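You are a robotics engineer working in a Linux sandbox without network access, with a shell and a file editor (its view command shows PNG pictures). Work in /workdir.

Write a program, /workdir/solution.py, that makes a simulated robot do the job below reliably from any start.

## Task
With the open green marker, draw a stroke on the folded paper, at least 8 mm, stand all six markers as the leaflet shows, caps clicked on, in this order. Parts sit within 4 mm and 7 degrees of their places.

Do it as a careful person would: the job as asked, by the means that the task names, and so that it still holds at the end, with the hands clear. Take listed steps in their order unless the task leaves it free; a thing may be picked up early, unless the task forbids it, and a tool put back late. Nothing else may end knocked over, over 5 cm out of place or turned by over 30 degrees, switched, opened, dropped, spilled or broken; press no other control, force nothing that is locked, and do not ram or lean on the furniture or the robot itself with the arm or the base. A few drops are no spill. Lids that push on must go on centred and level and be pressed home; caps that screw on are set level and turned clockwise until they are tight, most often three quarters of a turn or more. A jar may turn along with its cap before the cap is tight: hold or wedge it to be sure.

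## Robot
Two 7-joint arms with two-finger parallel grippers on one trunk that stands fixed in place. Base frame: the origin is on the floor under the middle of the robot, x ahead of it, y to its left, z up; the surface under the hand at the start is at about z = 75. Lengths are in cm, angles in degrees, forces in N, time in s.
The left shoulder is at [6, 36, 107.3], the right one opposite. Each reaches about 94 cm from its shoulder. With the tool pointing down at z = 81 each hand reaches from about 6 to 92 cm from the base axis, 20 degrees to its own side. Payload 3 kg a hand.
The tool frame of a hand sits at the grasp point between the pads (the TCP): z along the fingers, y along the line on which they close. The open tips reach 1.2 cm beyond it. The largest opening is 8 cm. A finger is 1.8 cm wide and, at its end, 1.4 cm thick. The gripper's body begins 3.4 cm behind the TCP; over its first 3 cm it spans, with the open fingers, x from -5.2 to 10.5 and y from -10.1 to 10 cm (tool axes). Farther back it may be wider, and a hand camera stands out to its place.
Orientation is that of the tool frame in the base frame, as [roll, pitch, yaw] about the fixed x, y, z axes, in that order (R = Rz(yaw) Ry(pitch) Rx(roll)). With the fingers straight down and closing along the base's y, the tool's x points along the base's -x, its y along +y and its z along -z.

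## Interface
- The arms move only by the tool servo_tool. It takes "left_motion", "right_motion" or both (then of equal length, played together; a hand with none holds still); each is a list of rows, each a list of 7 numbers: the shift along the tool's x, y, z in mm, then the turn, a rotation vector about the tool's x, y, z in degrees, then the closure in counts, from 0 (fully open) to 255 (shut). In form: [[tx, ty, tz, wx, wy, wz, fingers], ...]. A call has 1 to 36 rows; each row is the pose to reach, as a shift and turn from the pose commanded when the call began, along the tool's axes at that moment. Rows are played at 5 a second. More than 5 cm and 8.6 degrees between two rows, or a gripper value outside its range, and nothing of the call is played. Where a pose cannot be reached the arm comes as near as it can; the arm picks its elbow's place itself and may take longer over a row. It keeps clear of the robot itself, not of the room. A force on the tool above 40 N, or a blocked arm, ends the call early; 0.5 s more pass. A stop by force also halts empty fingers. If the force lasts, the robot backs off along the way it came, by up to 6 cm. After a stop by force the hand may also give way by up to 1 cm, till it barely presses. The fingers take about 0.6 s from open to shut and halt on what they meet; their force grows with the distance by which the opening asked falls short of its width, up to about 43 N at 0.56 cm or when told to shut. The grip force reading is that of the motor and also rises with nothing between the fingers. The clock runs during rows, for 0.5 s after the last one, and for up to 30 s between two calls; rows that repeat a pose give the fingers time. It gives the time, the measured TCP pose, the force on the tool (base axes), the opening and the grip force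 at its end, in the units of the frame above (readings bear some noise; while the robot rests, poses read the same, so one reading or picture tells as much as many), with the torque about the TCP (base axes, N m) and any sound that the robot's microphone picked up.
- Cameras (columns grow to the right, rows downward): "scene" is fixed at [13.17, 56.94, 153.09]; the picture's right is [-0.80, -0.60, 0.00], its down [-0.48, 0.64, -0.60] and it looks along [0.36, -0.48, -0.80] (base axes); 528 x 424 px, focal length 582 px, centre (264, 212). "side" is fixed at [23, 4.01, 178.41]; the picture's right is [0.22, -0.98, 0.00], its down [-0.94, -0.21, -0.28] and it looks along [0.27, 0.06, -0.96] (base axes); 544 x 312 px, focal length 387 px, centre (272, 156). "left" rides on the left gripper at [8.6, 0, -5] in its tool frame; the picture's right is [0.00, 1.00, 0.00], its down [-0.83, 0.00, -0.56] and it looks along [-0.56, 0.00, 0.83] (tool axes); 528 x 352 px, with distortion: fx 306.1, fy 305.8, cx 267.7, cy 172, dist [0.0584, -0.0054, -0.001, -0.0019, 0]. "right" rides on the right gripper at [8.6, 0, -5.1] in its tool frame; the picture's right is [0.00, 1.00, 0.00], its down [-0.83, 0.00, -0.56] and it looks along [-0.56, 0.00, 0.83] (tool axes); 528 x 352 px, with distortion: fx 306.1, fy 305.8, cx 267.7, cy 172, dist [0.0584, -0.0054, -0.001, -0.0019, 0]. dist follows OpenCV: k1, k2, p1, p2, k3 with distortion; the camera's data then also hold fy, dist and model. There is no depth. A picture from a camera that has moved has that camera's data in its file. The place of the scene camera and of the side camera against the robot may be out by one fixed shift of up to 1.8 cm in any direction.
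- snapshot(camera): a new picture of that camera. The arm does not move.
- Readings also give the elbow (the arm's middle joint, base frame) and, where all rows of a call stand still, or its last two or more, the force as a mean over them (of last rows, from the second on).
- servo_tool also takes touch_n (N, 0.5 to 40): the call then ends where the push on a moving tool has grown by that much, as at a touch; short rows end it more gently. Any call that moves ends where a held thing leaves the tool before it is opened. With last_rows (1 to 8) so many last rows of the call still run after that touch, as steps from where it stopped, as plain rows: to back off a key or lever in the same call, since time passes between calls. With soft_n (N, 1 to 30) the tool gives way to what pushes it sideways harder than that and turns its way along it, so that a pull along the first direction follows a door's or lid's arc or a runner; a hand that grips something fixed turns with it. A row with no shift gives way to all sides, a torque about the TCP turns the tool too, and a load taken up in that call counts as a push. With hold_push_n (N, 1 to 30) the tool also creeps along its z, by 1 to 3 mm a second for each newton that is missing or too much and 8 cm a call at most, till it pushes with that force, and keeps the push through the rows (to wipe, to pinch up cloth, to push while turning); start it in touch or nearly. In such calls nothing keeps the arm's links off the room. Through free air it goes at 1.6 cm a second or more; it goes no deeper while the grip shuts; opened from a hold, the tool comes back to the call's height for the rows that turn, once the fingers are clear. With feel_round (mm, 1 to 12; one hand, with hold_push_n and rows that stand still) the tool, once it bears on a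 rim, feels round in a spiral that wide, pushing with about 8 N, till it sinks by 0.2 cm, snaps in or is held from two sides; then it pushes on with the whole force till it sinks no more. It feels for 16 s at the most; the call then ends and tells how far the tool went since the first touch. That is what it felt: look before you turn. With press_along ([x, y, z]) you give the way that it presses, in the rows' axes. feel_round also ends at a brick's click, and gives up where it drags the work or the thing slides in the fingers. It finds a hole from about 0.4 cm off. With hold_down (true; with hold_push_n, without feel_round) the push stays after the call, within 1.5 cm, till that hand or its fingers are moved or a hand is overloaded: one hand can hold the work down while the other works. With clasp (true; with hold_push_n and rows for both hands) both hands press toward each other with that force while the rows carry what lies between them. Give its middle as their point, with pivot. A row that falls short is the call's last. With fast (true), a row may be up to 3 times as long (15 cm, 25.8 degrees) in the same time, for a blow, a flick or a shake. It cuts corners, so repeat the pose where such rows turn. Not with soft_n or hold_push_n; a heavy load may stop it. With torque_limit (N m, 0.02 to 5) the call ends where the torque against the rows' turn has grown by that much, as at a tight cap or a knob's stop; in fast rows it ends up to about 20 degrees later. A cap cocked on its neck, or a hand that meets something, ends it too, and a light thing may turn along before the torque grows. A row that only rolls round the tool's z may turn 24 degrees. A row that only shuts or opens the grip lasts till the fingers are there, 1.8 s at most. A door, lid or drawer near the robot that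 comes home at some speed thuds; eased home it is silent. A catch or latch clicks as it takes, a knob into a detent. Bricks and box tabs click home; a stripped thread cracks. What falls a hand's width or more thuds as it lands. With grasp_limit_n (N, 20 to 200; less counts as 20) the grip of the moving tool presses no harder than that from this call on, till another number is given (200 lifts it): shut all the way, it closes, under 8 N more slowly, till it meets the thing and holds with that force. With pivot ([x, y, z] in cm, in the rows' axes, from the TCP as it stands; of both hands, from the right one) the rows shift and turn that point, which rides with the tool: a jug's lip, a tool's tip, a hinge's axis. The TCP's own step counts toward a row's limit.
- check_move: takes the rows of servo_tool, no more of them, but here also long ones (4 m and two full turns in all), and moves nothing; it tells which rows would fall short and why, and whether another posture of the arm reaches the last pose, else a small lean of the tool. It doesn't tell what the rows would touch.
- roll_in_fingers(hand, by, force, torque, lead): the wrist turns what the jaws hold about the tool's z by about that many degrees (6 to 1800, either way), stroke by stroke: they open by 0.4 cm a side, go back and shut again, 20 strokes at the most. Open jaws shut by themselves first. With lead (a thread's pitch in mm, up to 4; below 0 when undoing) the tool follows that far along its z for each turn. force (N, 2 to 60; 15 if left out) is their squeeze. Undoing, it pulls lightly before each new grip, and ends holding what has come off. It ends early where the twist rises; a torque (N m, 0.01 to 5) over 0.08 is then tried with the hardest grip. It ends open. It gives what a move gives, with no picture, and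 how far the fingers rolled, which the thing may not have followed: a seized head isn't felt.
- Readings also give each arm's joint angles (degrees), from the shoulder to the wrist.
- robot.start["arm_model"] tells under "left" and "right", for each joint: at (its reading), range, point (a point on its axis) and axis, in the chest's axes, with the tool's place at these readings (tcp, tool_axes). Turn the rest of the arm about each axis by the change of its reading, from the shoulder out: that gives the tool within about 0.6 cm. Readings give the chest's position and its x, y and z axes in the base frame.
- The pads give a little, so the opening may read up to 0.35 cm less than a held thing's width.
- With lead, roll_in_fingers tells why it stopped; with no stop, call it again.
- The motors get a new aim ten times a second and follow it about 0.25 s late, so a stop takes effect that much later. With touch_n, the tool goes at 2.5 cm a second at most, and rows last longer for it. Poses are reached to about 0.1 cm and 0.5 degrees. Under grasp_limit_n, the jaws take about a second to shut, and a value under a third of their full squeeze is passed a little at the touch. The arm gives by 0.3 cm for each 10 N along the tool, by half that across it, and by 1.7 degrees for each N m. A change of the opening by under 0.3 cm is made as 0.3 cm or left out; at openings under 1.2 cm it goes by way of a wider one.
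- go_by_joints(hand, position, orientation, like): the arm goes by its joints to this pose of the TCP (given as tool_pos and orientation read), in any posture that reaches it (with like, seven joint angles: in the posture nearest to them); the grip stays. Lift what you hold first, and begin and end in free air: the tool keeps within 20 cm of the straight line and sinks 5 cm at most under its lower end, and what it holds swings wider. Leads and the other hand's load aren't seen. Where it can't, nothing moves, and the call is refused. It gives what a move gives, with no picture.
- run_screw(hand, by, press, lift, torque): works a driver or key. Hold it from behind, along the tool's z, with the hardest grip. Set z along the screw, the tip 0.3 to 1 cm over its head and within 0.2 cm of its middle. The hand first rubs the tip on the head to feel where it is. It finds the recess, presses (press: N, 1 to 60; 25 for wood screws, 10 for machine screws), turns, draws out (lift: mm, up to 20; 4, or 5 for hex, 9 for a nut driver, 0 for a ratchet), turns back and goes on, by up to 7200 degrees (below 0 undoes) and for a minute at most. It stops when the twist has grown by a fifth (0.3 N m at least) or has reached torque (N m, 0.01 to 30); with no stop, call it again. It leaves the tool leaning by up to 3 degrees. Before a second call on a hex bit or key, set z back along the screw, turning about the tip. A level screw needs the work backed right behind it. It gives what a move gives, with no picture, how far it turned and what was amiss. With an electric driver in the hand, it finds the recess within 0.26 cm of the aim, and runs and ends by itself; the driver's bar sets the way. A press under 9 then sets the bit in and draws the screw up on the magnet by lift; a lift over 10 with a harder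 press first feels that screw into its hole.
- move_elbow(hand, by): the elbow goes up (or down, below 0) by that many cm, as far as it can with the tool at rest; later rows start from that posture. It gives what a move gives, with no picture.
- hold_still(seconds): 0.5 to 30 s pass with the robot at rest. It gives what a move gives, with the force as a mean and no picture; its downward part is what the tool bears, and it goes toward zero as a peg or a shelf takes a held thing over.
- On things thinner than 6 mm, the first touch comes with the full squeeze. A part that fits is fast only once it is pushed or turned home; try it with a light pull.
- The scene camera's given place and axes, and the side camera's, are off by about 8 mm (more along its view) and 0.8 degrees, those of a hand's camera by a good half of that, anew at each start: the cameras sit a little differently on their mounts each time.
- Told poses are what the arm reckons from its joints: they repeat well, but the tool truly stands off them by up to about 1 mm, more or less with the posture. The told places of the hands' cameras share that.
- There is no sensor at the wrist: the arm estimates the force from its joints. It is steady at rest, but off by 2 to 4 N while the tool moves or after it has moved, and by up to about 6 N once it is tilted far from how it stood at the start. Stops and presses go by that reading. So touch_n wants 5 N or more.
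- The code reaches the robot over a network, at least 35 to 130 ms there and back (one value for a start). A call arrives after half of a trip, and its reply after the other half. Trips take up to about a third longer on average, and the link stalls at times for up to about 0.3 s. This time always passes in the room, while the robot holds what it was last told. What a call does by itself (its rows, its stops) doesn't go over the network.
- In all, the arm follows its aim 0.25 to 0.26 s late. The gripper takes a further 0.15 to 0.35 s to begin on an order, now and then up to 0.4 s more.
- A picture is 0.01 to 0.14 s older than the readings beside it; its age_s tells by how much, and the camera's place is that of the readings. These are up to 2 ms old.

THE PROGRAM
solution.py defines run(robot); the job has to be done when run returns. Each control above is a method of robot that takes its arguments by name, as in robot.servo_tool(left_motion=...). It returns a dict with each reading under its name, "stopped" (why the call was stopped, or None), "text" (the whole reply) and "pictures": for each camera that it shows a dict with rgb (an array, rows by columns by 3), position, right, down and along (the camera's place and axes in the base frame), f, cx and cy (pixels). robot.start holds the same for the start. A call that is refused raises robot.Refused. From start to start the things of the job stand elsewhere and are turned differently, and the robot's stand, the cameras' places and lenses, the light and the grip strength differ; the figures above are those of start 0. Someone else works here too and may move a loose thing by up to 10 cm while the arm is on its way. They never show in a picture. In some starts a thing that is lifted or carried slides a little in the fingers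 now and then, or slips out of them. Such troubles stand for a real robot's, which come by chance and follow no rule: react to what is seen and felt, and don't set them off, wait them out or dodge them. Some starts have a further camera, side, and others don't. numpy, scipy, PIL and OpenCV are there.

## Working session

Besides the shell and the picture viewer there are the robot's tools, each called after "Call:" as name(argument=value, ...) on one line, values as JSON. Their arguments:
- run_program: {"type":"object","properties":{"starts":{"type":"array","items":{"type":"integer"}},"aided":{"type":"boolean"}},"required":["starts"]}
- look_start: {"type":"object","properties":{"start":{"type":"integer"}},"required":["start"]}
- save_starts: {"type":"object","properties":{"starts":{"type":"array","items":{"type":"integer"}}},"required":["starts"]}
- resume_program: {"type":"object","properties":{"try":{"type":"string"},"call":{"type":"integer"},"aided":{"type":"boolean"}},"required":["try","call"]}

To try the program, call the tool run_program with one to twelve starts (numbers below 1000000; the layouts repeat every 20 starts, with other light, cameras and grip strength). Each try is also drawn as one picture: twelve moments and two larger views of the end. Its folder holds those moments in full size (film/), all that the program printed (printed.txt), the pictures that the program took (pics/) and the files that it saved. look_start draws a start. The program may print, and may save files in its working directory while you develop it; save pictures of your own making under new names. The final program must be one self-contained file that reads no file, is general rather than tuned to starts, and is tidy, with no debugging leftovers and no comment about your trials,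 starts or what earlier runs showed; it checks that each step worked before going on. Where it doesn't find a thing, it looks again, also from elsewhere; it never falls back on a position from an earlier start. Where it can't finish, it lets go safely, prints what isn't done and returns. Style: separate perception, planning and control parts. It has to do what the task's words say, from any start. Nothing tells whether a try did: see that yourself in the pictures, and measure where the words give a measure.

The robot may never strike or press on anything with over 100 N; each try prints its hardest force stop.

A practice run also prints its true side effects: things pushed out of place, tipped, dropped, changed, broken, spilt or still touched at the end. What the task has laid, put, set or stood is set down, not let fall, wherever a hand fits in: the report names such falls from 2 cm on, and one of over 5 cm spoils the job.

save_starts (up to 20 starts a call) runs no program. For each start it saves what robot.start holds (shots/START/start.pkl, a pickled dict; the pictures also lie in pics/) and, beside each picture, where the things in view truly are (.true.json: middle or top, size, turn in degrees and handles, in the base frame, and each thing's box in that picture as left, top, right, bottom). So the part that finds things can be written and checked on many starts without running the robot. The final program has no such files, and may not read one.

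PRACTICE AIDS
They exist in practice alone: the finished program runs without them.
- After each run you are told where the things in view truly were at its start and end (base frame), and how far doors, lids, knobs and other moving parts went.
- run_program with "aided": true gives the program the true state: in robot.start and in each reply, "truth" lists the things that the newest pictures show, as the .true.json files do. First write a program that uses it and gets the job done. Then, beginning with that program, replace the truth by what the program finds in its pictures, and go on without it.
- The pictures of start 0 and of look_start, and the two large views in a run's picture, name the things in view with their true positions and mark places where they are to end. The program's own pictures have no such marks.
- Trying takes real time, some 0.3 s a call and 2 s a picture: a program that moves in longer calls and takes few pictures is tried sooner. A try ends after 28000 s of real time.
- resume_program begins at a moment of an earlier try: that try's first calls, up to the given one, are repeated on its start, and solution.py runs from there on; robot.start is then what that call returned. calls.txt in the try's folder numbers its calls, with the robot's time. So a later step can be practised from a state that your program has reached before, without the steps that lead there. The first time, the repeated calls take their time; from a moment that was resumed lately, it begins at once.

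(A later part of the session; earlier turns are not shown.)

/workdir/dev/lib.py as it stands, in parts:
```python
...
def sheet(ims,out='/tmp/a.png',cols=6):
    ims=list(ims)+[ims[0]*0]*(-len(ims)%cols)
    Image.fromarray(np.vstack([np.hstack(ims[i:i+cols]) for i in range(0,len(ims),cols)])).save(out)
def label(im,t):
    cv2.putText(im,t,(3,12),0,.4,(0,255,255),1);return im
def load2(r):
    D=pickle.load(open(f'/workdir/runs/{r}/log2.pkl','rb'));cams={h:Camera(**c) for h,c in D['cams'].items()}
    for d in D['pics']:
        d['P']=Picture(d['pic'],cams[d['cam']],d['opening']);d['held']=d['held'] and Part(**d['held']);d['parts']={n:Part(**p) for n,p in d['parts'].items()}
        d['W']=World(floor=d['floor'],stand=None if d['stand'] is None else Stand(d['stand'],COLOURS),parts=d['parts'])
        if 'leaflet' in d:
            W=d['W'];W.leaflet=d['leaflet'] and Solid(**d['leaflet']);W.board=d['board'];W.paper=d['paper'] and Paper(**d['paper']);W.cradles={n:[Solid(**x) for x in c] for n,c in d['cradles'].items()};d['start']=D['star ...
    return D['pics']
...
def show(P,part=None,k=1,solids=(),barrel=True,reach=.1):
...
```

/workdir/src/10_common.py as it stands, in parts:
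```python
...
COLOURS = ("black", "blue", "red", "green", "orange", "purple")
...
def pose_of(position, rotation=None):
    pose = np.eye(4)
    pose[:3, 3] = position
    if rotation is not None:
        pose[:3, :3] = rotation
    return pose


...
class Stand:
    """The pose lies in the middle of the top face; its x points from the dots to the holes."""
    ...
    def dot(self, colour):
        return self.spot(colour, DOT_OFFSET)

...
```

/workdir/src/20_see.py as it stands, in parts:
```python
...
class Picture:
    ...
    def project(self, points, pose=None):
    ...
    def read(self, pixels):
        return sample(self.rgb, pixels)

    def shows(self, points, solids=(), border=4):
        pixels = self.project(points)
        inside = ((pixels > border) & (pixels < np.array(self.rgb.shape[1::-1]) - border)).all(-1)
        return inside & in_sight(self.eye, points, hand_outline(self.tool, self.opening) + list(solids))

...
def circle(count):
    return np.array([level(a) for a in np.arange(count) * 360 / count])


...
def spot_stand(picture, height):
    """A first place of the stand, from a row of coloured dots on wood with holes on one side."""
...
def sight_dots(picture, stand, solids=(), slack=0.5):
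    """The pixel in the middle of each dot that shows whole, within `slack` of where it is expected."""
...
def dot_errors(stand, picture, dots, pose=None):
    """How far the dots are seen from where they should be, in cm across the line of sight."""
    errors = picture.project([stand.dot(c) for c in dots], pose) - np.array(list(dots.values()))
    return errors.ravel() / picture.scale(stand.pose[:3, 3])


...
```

Call:
run_program(starts=[120,241,362,488,509,630,754,876,998,1019,1132,1255])

```text
start 120: the program ran to its end; ended at 1158 s after 693 calls; force stops 0; side effects: none; picture: runs/013_start120/film.png
truly, at the start (base frame, cm): open green marker middle [42.4, 22.0, 77.5], turned -90.0 degrees; folded paper middle [42.0, 1.1, 76.0], its own corners [[35.7, 4.7, 75.9], [35.7, -2.4, 76.1], [48.1, -2.7, 76.1], [48.1, 5.0, 75.9]], 40% lying open; open black marker middle [42.4, 27.5, 77.5], turned -90.0 degrees; open blue marker middle [42.4, -31.0, 77.5], turned -90.0 degrees; open red marker middle [42.4, -25.5, 77.5], turned -90.0 degrees; open orange marker middle [42.4, 33.0, 77.5], turned -90.0 degrees; capped purple marker middle [42.7, -20.0, 77.5], turned -90.0 degrees; loose black cap middle [59.3, -20.7, 76.7], turned 59.0 degrees; loose blue cap middle [60.9, 27.9, 76.7], turned 30.0 degrees; loose red cap middle [59.3, 22.3, 76.7], turned -40.0 degrees; loose green cap middle [57.0, -25.5, 77.6], turned -90.0 degrees; loose orange cap middle [59.2, -28.6, 76.7], turned 79.0 degrees; marker stand middle [58.0, 1.0, 78.0], turned -90.0 degrees; trying board middle [49.0, 1.0, 76.3], turned -90.0 degrees; small whiteboard middle [68.5, 55.0, 75.4], turned -87.0 degrees; marker stand leaflet middle [84.1, 10.4, 88.3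], turned -94.0 degrees
truly, at the end (base frame, cm): open green marker middle [58.6, -1.2, 84.0], turned -89.0 degrees; folded paper middle [42.0, 1.1, 76.0], its own corners [[35.7, 4.7, 75.9], [35.8, -2.4, 76.1], [48.1, -2.7, 76.1], [48.1, 5.0, 75.9]], 40% lying open; open black marker middle [58.6, 12.3, 84.0], turned -83.0 degrees; open blue marker middle [58.6, 7.7, 84.0], turned -89.0 degrees; open red marker middle [58.6, 3.3, 84.0], turned -89.0 degrees; open orange marker middle [58.6, -5.7, 84.0], turned -89.0 degrees; capped purple marker middle [58.6, -10.2, 84.3], turned -93.0 degrees; loose black cap middle [58.6, 12.3, 89.9], turned -164.0 degrees; loose blue cap middle [58.6, 7.7, 89.9], turned 168.0 degrees; loose red cap middle [58.6, 3.3, 89.9], turned 165.0 degrees; loose green cap middle [58.6, -1.2, 89.9], turned 0.0 degrees; loose orange cap middle [58.6, -5.7, 89.9], turned -164.0 degrees
truly, parts that move: plus key slides from 0 (shut) to 2 (open) mm: -0 at the start, -0 to -0 on the way, -0 at the end; minus key slides from 0 (shut) to 2 (open) mm: -0 at the start, -0 to -0 on the way, -0 at the end
The stroke is drawn and all six markers stand capped.

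start 241: the program ran to its end; ended at 1037 s after 653 calls; force stops 0; side effects: none; picture: runs/013_start241/film.png
truly, at the start (base frame, cm): open green marker middle [42.4, 12.0, 77.5], turned -90.0 degrees; folded paper middle [42.0, -8.9, 76.0], its own corners [[35.7, -5.3, 75.9], [35.7, -12.4, 76.1], [48.1, -12.7, 76.1], [48.1, -5.0, 75.9]], 40% lying open; open black marker middle [42.4, 17.5, 77.5], turned -90.0 degrees; open blue marker middle [42.4, -41.0, 77.5], turned -90.0 degrees; open red marker middle [42.4, -35.5, 77.5], turned -90.0 degrees; open orange marker middle [42.4, 23.0, 77.5], turned -90.0 degrees; capped purple marker middle [42.7, -30.0, 77.5], turned -90.0 degrees; loose black cap middle [47.9, -27.1, 76.7], turned -78.0 degrees; loose blue cap middle [56.7, 24.1, 76.7], turned -30.0 degrees; loose red cap middle [59.7, 11.8, 76.7], turned -18.0 degrees; loose green cap middle [55.2, -32.1, 76.7], turned -4.0 degrees; loose orange cap middle [57.7, -43.5, 76.7], turned -15.0 degrees; marker stand middle [58.0, -9.0, 78.0], turned -90.0 degrees; trying board middle [49.0, -9.0, 76.3], turned -90.0 degrees; marker stand leaflet middle [79.6, -2.1, 88.3], turned -93.0 degrees
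truly, at the end (base frame, cm): open green marker middle [58.6, -11.3, 84.0], turned -90.0 degrees; folded paper middle [41.9, -8.9, 76.0], its own corners [[35.6, -5.3, 75.9], [35.7, -12.5, 76.1], [48.1, -12.7, 76.1], [48.0, -5.1, 75.9]], 39% lying open; open black marker middle [58.6, 2.2, 84.0], turned -90.0 degrees; open blue marker middle [58.6, -2.3, 84.0], turned -90.0 degrees; open red marker middle [58.7, -6.8, 84.0], turned -90.0 degrees; open orange marker middle [58.5, -15.8, 84.0], turned -90.0 degrees; capped purple marker middle [58.6, -20.2, 84.3], turned -95.0 degrees; loose black cap middle [58.5, 2.2, 89.9], turned -164.0 degrees; loose blue cap middle [58.6, -2.3, 89.9], turned 164.0 degrees; loose red cap middle [58.7, -6.8, 89.9], turned 165.0 degrees; loose green cap middle [58.6, -11.3, 89.9], turned -170.0 degrees; loose orange cap middle [58.5, -15.8, 89.9], turned -157.0 degrees; small whiteboard middle [68.5, 45.0, 75.4], turned -87.0 degrees
The stroke is drawn and all six markers stand capped.

start 362: the program ran to its end; ended at 1132 s after 698 calls; force stops 0; side effects: none; picture: runs/013_start362/film.png
truly, at the start (base frame, cm): open green marker middle [42.4, 17.0, 77.5], turned -90.0 degrees; folded paper middle [42.0, -3.9, 76.0], its own corners [[35.7, -0.3, 75.9], [35.7, -7.4, 76.1], [48.1, -7.7, 76.1], [48.1, 0.0, 75.9]], 40% lying open; open black marker middle [42.4, 22.5, 77.5], turned -90.0 degrees; open blue marker middle [42.4, -36.0, 77.5], turned -90.0 degrees; open red marker middle [42.4, -30.5, 77.5], turned -90.0 degrees; open orange marker middle [42.4, 28.0, 77.5], turned -90.0 degrees; capped purple marker middle [42.8, -25.0, 77.5], turned -90.0 degrees; loose black cap middle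 [51.3, -20.1, 76.7], turned -2.0 degrees; loose blue cap middle [61.1, 24.4, 76.7], turned -20.0 degrees; loose red cap middle [54.8, 16.1, 76.7], turned -14.0 degrees; loose green cap middle [59.6, -31.9, 76.7], turned 13.0 degrees; loose orange cap middle [47.8, -39.6, 76.7], turned -84.0 degrees; marker stand middle [58.0, -4.0, 78.0], turned -90.0 degrees; trying board middle [49.0, -4.0, 76.3], turned -90.0 degrees; marker stand leaflet middle [78.6, 4.0, 88.3], turned -84.0 degrees
truly, at the end (base frame, cm): open green marker middle [58.6, -6.3, 84.0], turned -90.0 degrees; folded paper middle [42.0, -3.9, 76.0], its own corners [[35.7, -0.3, 75.9], [35.7, -7.4, 76.1], [48.1, -7.7, 76.1], [48.1, -0.1, 75.9]], 40% lying open; open black marker middle [58.5, 7.2, 84.0], turned -90.0 degrees; open blue marker middle [58.5, 2.7, 84.0], turned -89.0 degrees; open red marker middle [58.6, -1.8, 84.0], turned -90.0 degrees; open orange marker middle [58.6, -10.8, 84.0], turned -90.0 degrees; capped purple marker middle [58.6, -15.3, 84.3], turned -90.0 degrees; loose black cap middle [58.5, 7.2, 89.9], turned -165.0 degrees; loose blue cap middle [58.5, 2.7, 89.9], turned -170.0 degrees; loose red cap middle [58.6, -1.8, 89.9], turned 165.0 degrees; loose green cap middle [58.6, -6.3, 89.9], turned 168.0 degrees; loose orange cap middle [58.6, -10.8, 89.9], turned -168.0 degrees
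truly, parts that move: top desk drawer slides from 0 (shut) to 340 (open) mm: 0 at the start, 0 to 0 on the way, 0 at the end; left cabinet drawer slides from 0 (shut) to 330 (open) mm: 0 at the start, 0 to 0 on the way, 0 at the end
The stroke is drawn and all six markers stand capped.

start 488: the program ran to its end; ended at 1096 s after 671 calls; force stops 0; side effects: none; picture: runs/013_start488/film.png
truly, at the start (base frame, cm): open green marker middle [42.4, 22.0, 77.5], turned -90.0 degrees; folded paper middle [42.0, 1.1, 76.0], its own corners [[35.7, 4.7, 75.9], [35.7, -2.4, 76.1], [48.1, -2.7, 76.1], [48.1, 5.0, 75.9]], 40% lying open; open black marker middle [42.4, 27.5, 77.5], turned -90.0 degrees; open blue marker middle [42.4, -31.0, 77.5], turned -90.0 degrees; open red marker middle [42.4, -25.5, 77.5], turned -90.0 degrees; open orange marker middle [42.4, 33.0, 77.5], turned -90.0 degrees; capped purple marker middle [42.7, -20.0, 77.5], turned -90.0 degrees; loose black cap middle [53.5, -17.1, 76.7], turned 53.0 degrees; loose blue cap middle [54.5, 27.2, 76.7], turned -39.0 degrees; loose red cap middle [61.2, 19.8, 76.7], turned 56.0 degrees; loose green cap middle [60.1, -26.5, 76.7], turned -77.0 degrees; loose orange cap middle [53.9, -28.8, 76.7], turned 20.0 degrees; marker stand middle [58.0, 1.0, 78.0], turned -90.0 degrees; trying board middle [49.0, 1.0, 76.3], turned -90.0 degrees; marker stand leaflet middle [81.3, 10.6, 88.3], turned -90.0 degrees; small whiteboard middle [68.5, 55.0, 75.4], turned -87.0 degrees
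truly, at the end (base frame, cm): open green marker middle [58.6, -1.3, 84.0], turned -90.0 degrees; folded paper middle [42.0, 1.1, 76.0], its own corners [[35.7, 4.7, 75.9], [35.7, -2.4, 76.1], [48.1, -2.7, 76.1], [48.1, 4.9, 75.9]], 40% lying open; open black marker middle [58.6, 12.2, 84.0], turned -90.0 degrees; open blue marker middle [58.6, 7.7, 84.0], turned -90.0 degrees; open red marker middle [58.6, 3.2, 84.0], turned -90.0 degrees; open orange marker middle [58.7, -5.7, 84.0], turned -90.0 degrees; capped purple marker middle [58.6, -10.3, 84.3], turned -90.0 degrees; loose black cap middle [58.6, 12.2, 89.9], turned 165.0 degrees; loose blue cap middle [58.6, 7.7, 89.9], turned 167.0 degrees; loose red cap middle [58.6, 3.2, 89.9], turned -166.0 degrees; loose green cap middle [58.6, -1.3, 89.9], turned 168.0 degrees; loose orange cap middle [58.7, -5.7, 89.9], turned -165.0 degrees
truly, parts that move: plus key slides from 0 (shut) to 2 (open) mm: -0 at the start, -0 to -0 on the way, -0 at the end
The stroke is drawn and all six markers stand capped.

start 509: the program ran to its end; ended at 1352 s after 832 calls; force stops 0; side effects: none; picture: runs/013_start509/film.png
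truly, at the start (base frame, cm): open green marker middle [57.4, 17.0, 77.5], turned -90.0 degrees; folded paper middle [57.0, -3.9, 76.0], its own corners [[50.7, -0.3, 75.9], [50.7, -7.4, 76.1], [63.1, -7.7, 76.1], [63.1, -0.1, 75.9]], 40% lying open; open black marker middle [57.4, 22.5, 77.5], turned -90.0 degrees; open blue marker middle [57.4, -36.0, 77.5], turned -90.0 degrees; open red marker middle [57.4, -30.5, 77.5], turned -90.0 degrees; open orange marker middle [57.4, 28.0, 77.5], turned -90.0 degrees; capped purple marker middle [57.7, -25.0, 77.5], turned -90.0 degrees; loose black cap middle [64.7, -17.4, 76.7], turned -83.0 degrees; loose blue cap middle [73.6, 24.6, 76.7], turned -74.0 degrees; loose red cap middle [76.2, 20.7, 76.7], turned 42.0 degrees; loose green cap middle [75.0, -29.9, 76.7], turned -61.0 degrees; loose orange cap middle [69.3, -35.7, 76.7], turned 34.0 degrees; trying board middle [64.0, -4.0, 76.3], turned -90.0 degrees; marker stand middle [73.0, -4.0, 78.0], turned -90.0 degrees
truly, at the end (base frame, cm): open green marker middle [73.6, -6.2, 84.0], turned -92.0 degrees; folded paper middle [57.0, -3.9, 76.0], its own corners [[50.6, -0.3, 75.9], [50.7, -7.4, 76.1], [63.1, -7.7, 76.1], [63.0, 0.0, 75.9]], 40% lying open; open black marker middle [73.5, 7.2, 84.0], turned -90.0 degrees; open blue marker middle [73.6, 2.7, 84.0], turned -86.0 degrees; open red marker middle [73.6, -1.8, 84.0], turned -88.0 degrees; open orange marker middle [73.5, -10.8, 84.0], turned -89.0 degrees; capped purple marker middle [73.6, -15.3, 84.3], turned -90.0 degrees; loose black cap middle [73.5, 7.2, 89.9], turned 165.0 degrees; loose blue cap middle [73.6, 2.7, 89.9], turned 167.0 degrees; loose red cap middle [73.6, -1.8, 89.9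], turned 153.0 degrees; loose green cap middle [73.6, -6.2, 89.9], turned 154.0 degrees; loose orange cap middle [73.5, -10.8, 89.9], turned -174.0 degrees
Setback: the stand was not found
Setback: the stand was not found
Setback: the stand was not found
Setback: the stand was not found
The stroke is drawn and all six markers stand capped.

start 630: the program ran to its end; ended at 1051 s after 665 calls; force stops 0; side effects: none; picture: runs/013_start630/film.png
truly, at the start (base frame, cm): open green marker middle [37.4, 22.0, 77.5], turned -90.0 degrees; folded paper middle [37.0, 1.1, 76.0], its own corners [[30.7, 4.7, 75.9], [30.7, -2.4, 76.1], [43.1, -2.7, 76.1], [43.1, 5.0, 75.9]], 40% lying open; open black marker middle [37.4, 27.5, 77.5], turned -90.0 degrees; open blue marker middle [37.4, -31.0, 77.5], turned -90.0 degrees; open red marker middle [37.4, -25.5, 77.5], turned -90.0 degrees; open orange marker middle [37.4, 33.0, 77.5], turned -90.0 degrees; capped purple marker middle [37.7, -20.0, 77.5], turned -90.0 degrees; loose black cap middle [48.6, -15.8, 76.7], turned 69.0 degrees; loose blue cap middle [54.1, 28.9, 76.7], turned -1.0 degrees; loose red cap middle [52.3, 21.8, 76.7], turned 23.0 degrees; loose green cap middle [47.2, -25.4, 76.7], turned 26.0 degrees; loose orange cap middle [42.5, -35.3, 76.7], turned -11.0 degrees; marker stand middle [53.0, 1.0, 78.0], turned -90.0 degrees; trying board middle [44.0, 1.0, 76.3], turned -90.0 degrees; marker stand leaflet middle [74.8, 9.1, 88.3], turned -88.0 degrees; small whiteboard middle [63.5, 55.0, 75.4], turned -87.0 degrees
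truly, at the end (base frame, cm): open green marker middle [53.7, -1.2, 84.0], turned -90.0 degrees; folded paper middle [37.0, 1.1, 76.0], its own corners [[30.7, 4.7, 75.9], [30.7, -2.4, 76.1], [43.1, -2.7, 76.1], [43.1, 5.0, 75.9]], 40% lying open; open black marker middle [53.5, 12.2, 84.0], turned -90.0 degrees; open blue marker middle [53.7, 7.8, 84.0], turned -89.0 degrees; open red marker middle [53.7, 3.3, 84.0], turned -90.0 degrees; open orange marker middle [53.5, -5.8, 84.0], turned -90.0 degrees; capped purple marker middle [53.6, -10.2, 84.3], turned -90.0 degrees; loose black cap middle [53.5, 12.2, 89.9], turned 166.0 degrees; loose blue cap middle [53.7, 7.8, 89.9], turned 170.0 degrees; loose red cap middle [53.7, 3.3, 89.9], turned 168.0 degrees; loose green cap middle [53.7, -1.2, 89.9], turned 166.0 degrees; loose orange cap middle [53.5, -5.8, 89.9], turned -167.0 degrees; small whiteboard middle [63.5, 55.0, 75.4], turned -87.0 degrees
truly, parts that move: left cabinet drawer slides from 0 (shut) to 330 (open) mm: 0 at the start, 0 to 0 on the way, 0 at the end
The stroke is drawn and all six markers stand capped.

start 754: the program ran to its end; ended at 1116 s after 686 calls; force stops 0; side effects: none; picture: runs/013_start754/film.png
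truly, at the start (base frame, cm): open green marker middle [52.4, 22.0, 77.5], turned -90.0 degrees; folded paper middle [52.0, 1.1, 76.0], its own corners [[45.7, 4.7, 75.9], [45.7, -2.4, 76.1], [58.1, -2.7, 76.1], [58.1, 5.0, 75.9]], 40% lying open; open black marker middle [52.4, 27.5, 77.5], turned -90.0 degrees; open blue marker middle [52.4, -31.0, 77.5], turned -90.0 degrees; open red marker middle [52.4, -25.5, 77.5], turned -90.0 degrees; open orange marker middle [52.4, 33.0, 77.5], turned -90.0 degrees; capped purple marker middle [52.7, -20.0, 77.5], turned -90.0 degrees; loose black cap middle [66.2, -18.4, 76.7], turned -57.0 degrees; loose blue cap middle [67.0, 33.5, 76.7], turned -42.0 degrees; loose red cap middle [71.4, 26.8, 76.7], turned 58.0 degrees; loose green cap middle [69.3, -25.6, 76.7], turned -44.0 degrees; loose orange cap middle [61.7, -31.4, 76.7], turned 62.0 degrees; trying board middle [59.0, 1.0, 76.3], turned -90.0 degrees; marker stand middle [68.0, 1.0, 78.0], turned -90.0 degrees
truly, at the end (base frame, cm): open green marker middle [68.6, -1.3, 84.0], turned -89.0 degrees; folded paper middle [52.0, 1.1, 76.0], its own corners [[45.7, 4.7, 75.9], [45.7, -2.4, 76.1], [58.1, -2.7, 76.1], [58.1, 4.9, 75.9]], 40% lying open; open black marker middle [68.6, 12.2, 84.0], turned -84.0 degrees; open blue marker middle [68.7, 7.8, 84.0], turned -88.0 degrees; open red marker middle [68.6, 3.2, 84.0], turned -90.0 degrees; open orange marker middle [68.6, -5.8, 84.0], turned -90.0 degrees; capped purple marker middle [68.6, -10.3, 84.3], turned -89.0 degrees; loose black cap middle [68.6, 12.2, 89.9], turned -168.0 degrees; loose blue cap middle [68.7, 7.8, 89.9], turned -163.0 degrees; loose red cap middle [68.6, 3.2, 89.9], turned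 165.0 degrees; loose green cap middle [68.6, -1.3, 89.9], turned 165.0 degrees; loose orange cap middle [68.6, -5.8, 89.9], turned 165.0 degrees
truly, parts that move: top desk drawer slides from 0 (shut) to 340 (open) mm: 0 at the start, 0 to 0 on the way, 0 at the end
The stroke is drawn and all six markers stand capped.

start 876: the program ran to its end; ended at 1041 s after 673 calls; force stops 0; side effects: none; picture: runs/013_start876/film.png
truly, at the start (base frame, cm): open green marker middle [47.4, 12.0, 77.5], turned -90.0 degrees; folded paper middle [47.0, -8.9, 76.0], its own corners [[40.7, -5.3, 75.9], [40.7, -12.4, 76.1], [53.1, -12.7, 76.1], [53.1, -5.0, 75.9]], 40% lying open; open black marker middle [47.4, 17.5, 77.5], turned -90.0 degrees; open blue marker middle [47.4, -41.0, 77.5], turned -90.0 degrees; open red marker middle [47.4, -35.5, 77.5], turned -90.0 degrees; open orange marker middle [47.4, 23.0, 77.5], turned -90.0 degrees; capped purple marker middle [47.7, -30.0, 77.5], turned -90.0 degrees; loose black cap middle [54.4, -25.6, 76.7], turned -62.0 degrees; loose blue cap middle [64.4, 16.7, 76.7], turned 44.0 degrees; loose red cap middle [61.9, 11.0, 76.7], turned 28.0 degrees; loose green cap middle [60.7, -35.9, 76.7], turned -52.0 degrees; loose orange cap middle [63.3, -44.4, 76.7], turned 58.0 degrees; trying board middle [54.0, -9.0, 76.3], turned -90.0 degrees; marker stand middle [63.0, -9.0, 78.0], turned -90.0 degrees; small whiteboard middle [73.5, 45.0, 75.4], turned -87.0 degrees; marker stand leaflet middle [87.2, -0.9, 88.3], turned -100.0 degrees
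truly, at the end (base frame, cm): open green marker middle [63.7, -11.3, 84.0], turned -90.0 degrees; folded paper middle [47.0, -8.9, 76.0], its own corners [[40.7, -5.3, 75.9], [40.7, -12.4, 76.1], [53.1, -12.7, 76.1], [53.1, -5.1, 75.9]], 40% lying open; open black marker middle [63.6, 2.2, 84.0], turned -89.0 degrees; open blue marker middle [63.6, -2.3, 84.0], turned -90.0 degrees; open red marker middle [63.7, -6.8, 84.0], turned -90.0 degrees; open orange marker middle [63.6, -15.8, 84.0], turned -90.0 degrees; capped purple marker middle [63.6, -20.3, 84.3], turned -97.0 degrees; loose black cap middle [63.6, 2.2, 89.9], turned 159.0 degrees; loose blue cap middle [63.6, -2.3, 89.9], turned -165.0 degrees; loose red cap middle [63.7, -6.8, 89.9], turned 134.0 degrees; loose green cap middle [63.7, -11.3, 89.9], turned 163.0 degrees; loose orange cap middle [63.6, -15.8, 89.9], turned -173.0 degrees
truly, parts that move: plus key slides from 0 (shut) to 2 (open) mm: -0 at the start, -0 to -0 on the way, -0 at the end
The stroke is drawn and all six markers stand capped.

start 998: the program ran to its end; ended at 1042 s after 654 calls; force stops 0; side effects: none; picture: runs/013_start998/film.png
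truly, at the start (base frame, cm): open green marker middle [42.4, 17.0, 77.5], turned -90.0 degrees; folded paper middle [42.0, -3.9, 76.0], its own corners [[35.7, -0.3, 75.9], [35.7, -7.4, 76.1], [48.1, -7.7, 76.1], [48.1, 0.0, 75.9]], 40% lying open; open black marker middle [42.4, 22.5, 77.5], turned -90.0 degrees; open blue marker middle [42.4, -36.0, 77.5], turned -90.0 degrees; open red marker middle [42.4, -30.5, 77.5], turned -90.0 degrees; open orange marker middle [42.4, 28.0, 77.5], turned -90.0 degrees; capped purple marker middle [42.8, -25.0, 77.5], turned -90.0 degrees; loose black cap middle [51.5, -18.9, 76.7], turned -72.0 degrees; loose blue cap middle [60.1, 24.4, 76.7], turned 45.0 degrees; loose red cap middle [58.0, 15.7, 76.7], turned 35.0 degrees; loose green cap middle [55.1, -31.6, 76.7], turned 68.0 degrees; loose orange cap middle [51.8, -37.2, 76.7], turned -63.0 degrees; marker stand leaflet middle [81.8, 9.5, 88.3], turned -107.0 degrees; marker stand middle [58.0, -4.0, 78.0], turned -90.0 degrees; trying board middle [49.0, -4.0, 76.3], turned -90.0 degrees; small whiteboard middle [68.5, 50.0, 75.4], turned -87.0 degrees
truly, at the end (base frame, cm): open green marker middle [58.6, -6.2, 84.0], turned -89.0 degrees; folded paper middle [42.0, -3.9, 76.0], its own corners [[35.7, -0.3, 75.9], [35.7, -7.4, 76.1], [48.1, -7.7, 76.1], [48.1, -0.1, 75.9]], 39% lying open; open black marker middle [58.6, 7.2, 84.0], turned -90.0 degrees; open blue marker middle [58.5, 2.7, 84.0], turned -90.0 degrees; open red marker middle [58.7, -1.8, 84.0], turned -90.0 degrees; open orange marker middle [58.6, -10.8, 84.0], turned -90.0 degrees; capped purple marker middle [58.6, -15.3, 84.3], turned -96.0 degrees; loose black cap middle [58.6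, 7.2, 89.9], turned 154.0 degrees; loose blue cap middle [58.5, 2.7, 89.9], turned -166.0 degrees; loose red cap middle [58.7, -1.8, 89.9], turned -165.0 degrees; loose green cap middle [58.6, -6.2, 89.9], turned 164.0 degrees; loose orange cap middle [58.6, -10.8, 89.9], turned -167.0 degrees
truly, parts that move: left cabinet drawer slides from 0 (shut) to 330 (open) mm: 0 at the start, 0 to 0 on the way, 0 at the end
The stroke is drawn and all six markers stand capped.

start 1019: the program ran to its end; ended at 1082 s after 657 calls; force stops 0; side effects: none; picture: runs/013_start1019/film.png
truly, at the start (base frame, cm): open green marker middle [52.4, 22.0, 77.5], turned -90.0 degrees; folded paper middle [52.0, 1.1, 76.0], its own corners [[45.7, 4.7, 75.9], [45.7, -2.4, 76.1], [58.1, -2.7, 76.1], [58.1, 5.0, 75.9]], 40% lying open; open black marker middle [52.4, 27.5, 77.5], turned -90.0 degrees; open blue marker middle [52.4, -31.0, 77.5], turned -90.0 degrees; open red marker middle [52.4, -25.5, 77.5], turned -90.0 degrees; open orange marker middle [52.4, 33.0, 77.5], turned -90.0 degrees; capped purple marker middle [52.7, -20.0, 77.5], turned -90.0 degrees; loose black cap middle [63.4, -22.0, 76.7], turned 38.0 degrees; loose blue cap middle [69.3, 32.3, 76.7], turned -71.0 degrees; loose red cap middle [70.2, 25.3, 76.7], turned -74.0 degrees; loose green cap middle [69.6, -29.3, 76.7], turned -3.0 degrees; loose orange cap middle [57.7, -35.1, 76.7], turned 4.0 degrees; small whiteboard middle [78.5, 55.0, 75.4], turned -87.0 degrees; marker stand middle [68.0, 1.0, 78.0], turned -90.0 degrees; marker stand leaflet middle [89.2, 14.8, 88.3], turned -93.0 degrees; trying board middle [59.0, 1.0, 76.3], turned -90.0 degrees
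truly, at the end (base frame, cm): open green marker middle [68.7, -1.3, 84.0], turned -90.0 degrees; folded paper middle [52.0, 1.1, 76.0], its own corners [[45.7, 4.7, 75.9], [45.7, -2.4, 76.1], [58.1, -2.7, 76.1], [58.1, 4.9, 75.9]], 40% lying open; open black marker middle [68.7, 12.3, 84.0], turned -84.0 degrees; open blue marker middle [68.6, 7.8, 84.0], turned -90.0 degrees; open red marker middle [68.6, 3.2, 84.0], turned -90.0 degrees; open orange marker middle [68.6, -5.7, 84.0], turned -90.0 degrees; capped purple marker middle [68.7, -10.3, 84.3], turned -90.0 degrees; loose black cap middle [68.7, 12.3, 89.9], turned -168.0 degrees; loose blue cap middle [68.6, 7.8, 89.9], turned -164.0 degrees; loose red cap middle [68.6, 3.2, 89.9], turned 171.0 degrees; loose green cap middle [68.7, -1.3, 89.9], turned 165.0 degrees; loose orange cap middle [68.6, -5.7, 89.9], turned -164.0 degrees
truly, parts that move: top desk drawer slides from 0 (shut) to 340 (open) mm: 0 at the start, 0 to 0 on the way, 0 at the end; left cabinet drawer slides from 0 (shut) to 330 (open) mm: 0 at the start, 0 to 0 on the way, 0 at the end
The stroke is drawn and all six markers stand capped.

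start 1132: the program ran to its end; ended at 1109 s after 676 calls; force stops 0; side effects: none; picture: runs/013_start1132/film.png
truly, at the start (base frame, cm): open green marker middle [47.4, 22.0, 77.5], turned -90.0 degrees; folded paper middle [47.0, 1.1, 76.0], its own corners [[40.7, 4.7, 75.9], [40.7, -2.4, 76.1], [53.1, -2.7, 76.1], [53.1, 5.0, 75.9]], 40% lying open; open black marker middle [47.4, 27.5, 77.5], turned -90.0 degrees; open blue marker middle [47.4, -31.0, 77.5], turned -90.0 degrees; open red marker middle [47.4, -25.5, 77.5], turned -90.0 degrees; open orange marker middle [47.4, 33.0, 77.5], turned -90.0 degrees; capped purple marker middle [47.7, -20.0, 77.5], turned -90.0 degrees; loose black cap middle [62.9, -15.3, 76.7], turned 23.0 degrees; loose blue cap middle [60.9, 34.0, 76.7], turned -23.0 degrees; loose red cap middle [65.4, 28.3, 76.7], turned -5.0 degrees; loose green cap middle [65.3, -28.9, 76.7], turned -42.0 degrees; loose orange cap middle [61.2, -33.7, 76.7], turned -49.0 degrees; marker stand middle [63.0, 1.0, 78.0], turned -90.0 degrees; trying board middle [54.0, 1.0, 76.3], turned -90.0 degrees
truly, at the end (base frame, cm): open green marker middle [63.7, -1.3, 84.0], turned -90.0 degrees; folded paper middle [47.0, 1.1, 76.0], its own corners [[40.7, 4.7, 75.9], [40.7, -2.4, 76.1], [53.1, -2.7, 76.1], [53.1, 4.9, 75.9]], 40% lying open; open black marker middle [63.6, 12.2, 84.0], turned -90.0 degrees; open blue marker middle [63.6, 7.7, 84.0], turned -90.0 degrees; open red marker middle [63.6, 3.2, 84.0], turned -90.0 degrees; open orange marker middle [63.6, -5.9, 84.0], turned -90.0 degrees; capped purple marker middle [63.6, -10.3, 84.3], turned -113.0 degrees; loose black cap middle [63.6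, 12.2, 89.9], turned 151.0 degrees; loose blue cap middle [63.6, 7.7, 89.9], turned -167.0 degrees; loose red cap middle [63.6, 3.2, 89.9], turned 165.0 degrees; loose green cap middle [63.7, -1.3, 89.9], turned 165.0 degrees; loose orange cap middle [63.6, -5.9, 89.9], turned 165.0 degrees
truly, parts that move: left cabinet drawer slides from 0 (shut) to 330 (open) mm: 0 at the start, 0 to 0 on the way, 0 at the end
The stroke is drawn and all six markers stand capped.

start 1255: the program ran to its end; ended at 1166 s after 728 calls; force stops 0; side effects: none; picture: runs/013_start1255/film.png
truly, at the start (base frame, cm): open green marker middle [37.4, 17.0, 77.5], turned -90.0 degrees; folded paper middle [37.0, -3.9, 76.0], its own corners [[30.7, -0.3, 75.9], [30.7, -7.4, 76.1], [43.1, -7.7, 76.1], [43.1, 0.0, 75.9]], 40% lying open; open black marker middle [37.4, 22.5, 77.5], turned -90.0 degrees; open blue marker middle [37.4, -36.0, 77.5], turned -90.0 degrees; open red marker middle [37.4, -30.5, 77.5], turned -90.0 degrees; open orange marker middle [37.4, 28.0, 77.5], turned -90.0 degrees; capped purple marker middle [37.7, -25.0, 77.5], turned -90.0 degrees; loose black cap middle [49.2, -23.8, 76.7], turned 35.0 degrees; loose blue cap middle [51.3, 20.5, 76.7], turned -45.0 degrees; loose red cap middle [54.4, 16.6, 76.7], turned 54.0 degrees; loose green cap middle [52.9, -28.3, 76.7], turned 21.0 degrees; loose orange cap middle [54.4, -37.0, 76.7], turned -42.0 degrees; marker stand middle [53.0, -4.0, 78.0], turned -90.0 degrees; marker stand leaflet middle [77.0, 5.9, 88.3], turned -81.0 degrees; trying board middle [44.0, -4.0, 76.3], turned -90.0 degrees; small whiteboard middle [63.5, 50.0, 75.4], turned -87.0 degrees
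truly, at the end (base frame, cm): open green marker middle [53.7, -6.2, 84.0], turned -90.0 degrees; folded paper middle [37.0, -3.9, 76.0], its own corners [[30.7, -0.3, 75.9], [30.7, -7.4, 76.1], [43.1, -7.7, 76.1], [43.1, 0.0, 75.9]], 40% lying open; open black marker middle [53.6, 7.2, 84.0], turned -90.0 degrees; open blue marker middle [53.6, 2.8, 84.0], turned -90.0 degrees; open red marker middle [53.6, -1.7, 84.0], turned -90.0 degrees; open orange marker middle [53.6, -10.7, 84.0], turned -90.0 degrees; capped purple marker middle [53.7, -15.3, 84.3], turned -96.0 degrees; loose black cap middle [53.6, 7.2, 89.9], turned -168.0 degrees; loose blue cap middle [53.6, 2.8, 89.9], turned -167.0 degrees; loose red cap middle [53.6, -1.7, 89.9], turned 165.0 degrees; loose green cap middle [53.7, -6.2, 89.9], turned -158.0 degrees; loose orange cap middle [53.6, -10.7, 89.9], turned 153.0 degrees; small whiteboard middle [63.5, 50.0, 75.4], turned -87.0 degrees
truly, parts that move: top desk drawer slides from 0 (shut) to 340 (open) mm: 0 at the start, 0 to 0 on the way, 0 at the end
The stroke is drawn and all six markers stand capped.
```

```bash
cd /workdir && python3 dev/rep.py 013 | grep -v '^ standing\|^ hollow' | cut -c1-230
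```

```text
== 013_start1019 137 end real 1376.33
 stroke ['2.01'] loose .98 .93 .88 .94 .73 .97 .87 .90 .87 .95 .75 | pre .86 .84 .90 .89 .65 .92 .88 .96 .90 .83 .58
 heard snap:19.5 snap:17.8 snap:17.3 snap:16.2 snap:14.9 | in 0.04 -0.04 0.08 0.00 0.03 0.02 0.02 0.04 0.02 0.07 0.03 | touches 1 | find_stand 3 lay 0
== 013_start1132 139 end real 1417.20
 stroke ['2.04'] loose .96 .95 .92 .98 .74 .98 .85 .92 .90 .91 .56 | pre .87 .85 .90 .90 .57 .94 .73 .98 .94 1.00 .59
 heard snap:16.5 snap:20.1 snap:15. snap:17.1 snap:12. | in 2.73 -0.04* 2.77 -0.01* 0.00 0.07 0.04 0.08 0.08 0.04 0.04 0.09 0.01 | touches 6 | find_stand 3 lay 0
== 013_start120 146 end real 1487.65
 stroke ['1.92'] loose .68 .69 .94 .97 .59 .96 .86 .88 .86 .82 .83 .17 .68 | pre .83 .89 .90 .92 .57 .80 .91 1.00 .80 .80 .71
 heard snap:21.1 snap:19.4 snap:9.2 snap:16.8 snap:15.8 | in 0.24 -0.02 2.77 0.01* 2.79 -0.04* 0.03 0.07 0.09 0.15 0.15 0.19 0.14 | touches 6 | find_stand 3 lay 0
== 013_start1255 147 end real 1486.35
 stroke ['2.08'] loose .95 .99 .99 .98 .82 .97 .96 .89 .94 .91 .83 | pre .90 .84 .92 .93 .59 .84 .99 .87 .97 .96 .76
 heard snap:16.4 snap:11.5 snap:17.4 snap:32.2 snap:17.5 | in -0.03 -0.05 -0.01 0.09 0.03 0.14 0.16 0.02 -0.02 0.06 0.07 | touches 0 | find_stand 5 lay 0
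    196  302.5 p46 REFUSED go_by_joints it found no way there; nothing moved
== 013_start241 138 end real 1316.46
 stroke ['1.88'] loose .84 .90 .96 .96 .81 .94 .93 .92 .84 .93 .86 | pre .84 .80 .89 .90 .52 .78 .95 .99 .79 .98 .74
 heard snap:11.8 snap:16.9 snap:21.7 snap:21.7 snap:15.4 | in 0.00 -0.01 0.19 0.06 0.03 0.14 0.09 0.12 0.09 0.09 0.04 | touches 1 | find_stand 3 lay 0
== 013_start362 143 end real 1419.77
 stroke ['2.02'] loose .93 .95 .95 .94 .78 .97 .82 .91 .97 .90 .78 | pre .85 .80 .88 .82 .51 .89 .75 .82 .91 .80 .71
 heard snap:15.4 snap:14.2 snap:16.6 snap:17.7 snap:13.7 | in 0.03 0.09 0.03 0.01 0.00 0.02 0.07 0.06 0.03 0.17 0.05 | touches 0 | find_stand 4 lay 0
== 013_start488 138 end real 1396.57
 stroke ['2.00'] loose .94 .96 .95 .96 .85 .98 .85 .92 .89 .98 .83 | pre .90 .83 .92 .91 .57 .90 .78 1.00 .77 .90 .76
 heard snap:19.2 snap:16.3 snap:18.9 snap:15.6 snap:21.1 | in 0.08 0.00 -0.01 -0.04 0.02 -0.01 -0.02 0.00 0.03 0.08 0.09 | touches 0 | find_stand 3 lay 0
== 013_start509 183 end real 1748.74
 stroke ['1.86'] loose .93 .96 .80 .81 .80 .78 .87 .85 .93 .79 .73 .92 | pre .89 .84 .89 .90 .65 .78 .88 .99 .88 .99 .66 .88
 heard snap:21.1 snap:19.2 snap:19.4 snap:15.9 snap:12. | in 0.07 0.06 2.81 0.03* 0.02 -0.04 0.03 -0.00 0.14 -0.04 0.04 0.01 | touches 3 | find_stand 11 lay 1
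    489  798.5 p110 SETBACK find_stand the stand was not found
    506  823.5 p115 SETBACK find_stand the stand was not found
    523  847.7 p120 SETBACK find_stand the stand was not found
    540  872.3 p125 SETBACK find_stand the stand was not found
== 013_start630 138 end real 1339.88
 stroke ['2.00'] loose .93 .96 .96 .95 .83 .94 .81 .93 .88 .91 .80 | pre .89 .83 .91 .89 .59 .89 .80 .95 .79 .85 .98
 heard snap:16.2 snap:22.1 snap:16.8 snap:14.9 snap:15. | in 0.08 0.02 0.01 0.03 0.05 0.06 0.12 0.07 0.03 0.13 0.07 | touches 1 | find_stand 3 lay 0
== 013_start754 143 end real 1423.96
 stroke ['2.08'] loose .95 .96 .94 .93 .77 .80 .89 .80 .97 .93 .91 .84 | pre .88 .78 .93 .95 .71 .59 .94 .75 .85 .93 .86 .71
 heard snap:14.9 snap:15.5 snap:17.1 snap:16.7 snap:20.4 | in 0.03 0.02 -0.04 0.00 0.01 2.76 -0.02* 0.06 0.08 0.08 0.07 0.01 | touches 4 | find_stand 3 lay 1
== 013_start876 137 end real 1358.18
 stroke ['2.01'] loose .93 1.00 .98 .98 .88 .97 .89 .92 .90 .88 .87 | pre .89 .83 .87 .86 .69 .80 .78 .89 .95 .89 .78
 heard snap:14.2 snap:18.8 snap:15. snap:15.5 snap:22.3 | in 0.06 0.02 0.02 0.05 0.01 0.07 0.00 0.05 0.07 0.07 0.13 | touches 1 | find_stand 3 lay 0
== 013_start998 138 end real 1328.83
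 stroke ['2.12'] loose .94 .97 .93 .94 .73 .97 .91 .95 .91 .93 .70 | pre .87 .87 .94 .89 .61 .94 .81 .93 .98 1.00 .84
 heard snap:17.7 snap:14.6 snap:19.4 snap:17.6 snap:19. | in -0.02 0.05 0.04 -0.03 0.04 -0.03 0.06 0.10 0.05 0.04 0.06 | touches 2 | find_stand 3 lay 0
```

```bash
cd /workdir && grep -n "stand_change\|find_stand\|SETBACK\|calibrate\|> put_cap\|> stand_marker\|lay_down" runs/013_start509/debug.txt | cut -c1-170
```

```text
1:   0    0.0 p-1 > find_stand left
2:   7    7.5 p1 > find_stand right
3:  32   42.7 p9 calibrate right True [72.93 -4.   80.42] 0.51 [-0.63  0.01 -0.14] [ 0.04 -0.01]
4:  32   42.7 p9 > find_stand left
5:  58   81.0 p17 calibrate left True [72.97 -4.   80.09] 0.23 [-0.52 -0.27 -0.17] [ 0.05 -0.04]
27:  98  145.8 p25 > stand_marker green
36: 105  157.4 p27     stand_change [-0.08  0.07  0.16  0.16]
43: 117  179.2 p29 > stand_marker orange
61: 147  227.2 p36     stand_change None
62: 147  227.2 p36 > find_stand right
63: 156  240.4 p39     stand_change [-0.02 -0.01  0.12  0.12]
71: 163  251.7 p41     stand_change [-0.11 -0.03  0.01 -0.29]
78: 177  275.9 p43 > stand_marker blue
96: 213  336.9 p51     stand_change [ 0.02  0.02 -0.   -0.05]
109: 233  370.2 p54 > stand_marker red
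127: 262  419.2 p61     stand_change [-0.02  0.11  0.    0.05]
135: 277  445.6 p63 > stand_marker black
153: 309  500.5 p70     stand_change [-0.05  0.05  0.03 -0.43]
160: 321  523.1 p72 > stand_marker purple
178: 353  576.6 p79     stand_change [-0.11  0.11 -0.   -0.17]
185: 364  597.4 p81 > put_cap green
208: 403  660.6 p90     stand_change [-0.02  0.13 -0.   -0.12]
227: 424  693.6 p92 > put_cap orange
250: 460  755.2 p101     stand_change None
251: 460  755.2 p101 > find_stand left
252: 472  773.2 p105     stand_change [-0.19 -0.1  -0.   -1.2 ]
260: 480  785.3 p107     stand_change None
261: 480  785.3 p107 > find_stand left
262: 489  798.5 p110 SETBACK find_stand the stand was not found
263: 490  800.3 p110 > put_cap orange
272: 497  810.4 p112     stand_change None
273: 497  810.4 p112 > find_stand left
274: 506  823.5 p115 SETBACK find_stand the stand was not found
275: 507  825.3 p115 > put_cap orange
284: 514  834.5 p117     stand_change None
285: 514  834.5 p117 > find_stand left
286: 523  847.7 p120 SETBACK find_stand the stand was not found
287: 524  849.4 p120 > put_cap orange
296: 531  859.0 p122     stand_change None
297: 531  859.0 p122 > find_stand left
298: 540  872.3 p125 SETBACK find_stand the stand was not found
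299: 541  874.1 p125 > put_cap blue
300: 541  874.1 p125 > lay_down right
323: 589  963.2 p134     stand_change [-0.07  0.04  0.06  0.07]
340: 605  989.5 p136 > put_cap red
363: 648 1067.3 p145     stand_change [0.03 0.39 0.   0.62]
364: 648 1067.3 p145 > find_stand right
365: 657 1079.8 p148     stand_change [-0.02 -0.01  0.12  0.03]
373: 665 1091.8 p150     stand_change None
374: 665 1091.8 p150 > find_stand right
375: 674 1104.2 p153     stand_change [-0.   -0.03  0.13 -0.02]
394: 696 1138.1 p155 > put_cap black
417: 738 1206.2 p164     stand_change [-0.05  0.14 -0.01 -0.32]
435: 758 1237.3 p166 > put_cap purple
436: 758 1237.3 p166 > put_cap orange
459: 794 1296.9 p175     stand_change [-0.11  0.14 -0.   -0.27]
```

```bash
cd /workdir && cat > /tmp/x.py <<'E'
exec(open('/workdir/dev/lib.py').read())
L=load2('013_start509');S=Stand(pose_of([73,-4,80.1]),COLOURS)
ims=[]
for i in list(range(2,18))+[35,36,100,101,106,107,108,109,110,144,145,149,150]:
    d=L[i];P=d['P'];hid=[p.solid for p in d['parts'].values()]
    dots=sight_dots(P,S,hid,.8);vis=[c for c in COLOURS if P.shows(S.dot(c)+.7*circle(16),hid).all()]
    print(i,d['cam'][0],d['name'][-22:],len(vis),'missed',[c for c in vis if c not in dots],dots and dot_errors(S,P,dots).reshape(-1,2).mean(0), spot_stand(P,80.1) is not None if 'find_stand' in d['name'] else '')
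    if i in(2,100,101,107,108,145):
        im=show(P)
        for c in COLOURS:cv2.circle(im,tuple(P.project(S.dot(c)).round().astype(int).tolist()),2,(255,255,0) if c in dots else (255,0,255),-1)
        ims.append(label(im,str(i)))
sheet(ims,cols=3)
E
python3 /tmp/x.py
```

```text
2 r ibrate/find_stand/view 6 missed [] [ 0.   -0.03] True
3 r /survey/calibrate/view 6 missed [] [-0.11 -0.09] 
4 r /survey/calibrate/view 6 missed [] [-0.05 -0.11] 
5 r /survey/calibrate/view 6 missed [] [-0.02 -0.17] 
6 r /survey/calibrate/view 6 missed [] [ 0.04 -0.13] 
7 r /survey/calibrate/view 6 missed [] [ 0.13 -0.07] 
8 r /survey/calibrate/view 6 missed [] [-0.06  0.09] 
9 r /survey/calibrate/view 6 missed [] [0.09 0.18] 
10 l ibrate/find_stand/view 6 missed [] [0.   0.04] True
11 l /survey/calibrate/view 6 missed [] [ 0.02 -0.04] 
12 l /survey/calibrate/view 6 missed [] [0.03 0.02] 
13 l /survey/calibrate/view 6 missed [] [-0.01  0.05] 
14 l /survey/calibrate/view 6 missed [] [-0.01  0.02] 
15 l /survey/calibrate/view 6 missed [] [-0.04  0.01] 
16 l /survey/calibrate/view 6 missed [] [-0.02 -0.05] 
17 l /survey/calibrate/view 6 missed [] [ 0.02 -0.03] 
35 l easure_hold/check_hold 6 missed ['orange'] [-0.01 -0.07] 
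36 r ring/measure_hold/view 6 missed ['black', 'blue', 'green'] [-0.15 -0.4 ] 
100 r easure_hold/check_hold 1 missed ['orange'] {} 
101 l ring/measure_hold/view 3 missed ['orange'] [0.06 0.04] 
106 r easure_hold/check_hold 2 missed ['blue', 'orange'] {} 
107 l ring/measure_hold/view 3 missed ['orange'] [ 0.07 -0.  ] 
108 l _stand/find_stand/view 6 missed ['red', 'green', 'orange', 'purple'] [-0.05  0.04] False
109 l _stand/find_stand/view 6 missed ['orange', 'purple'] [-0.03  0.06] False
110 l _stand/find_stand/view 6 missed ['orange', 'purple'] [-0.06 -0.01] False
144 l easure_hold/check_hold 0 missed [] {} 
145 r ring/measure_hold/view 4 missed ['blue'] [-0.09 -0.23] 
149 l easure_hold/check_hold 0 missed [] {} 
150 r ring/measure_hold/view 4 missed ['black', 'blue'] [-0.06 -0.25] 
```

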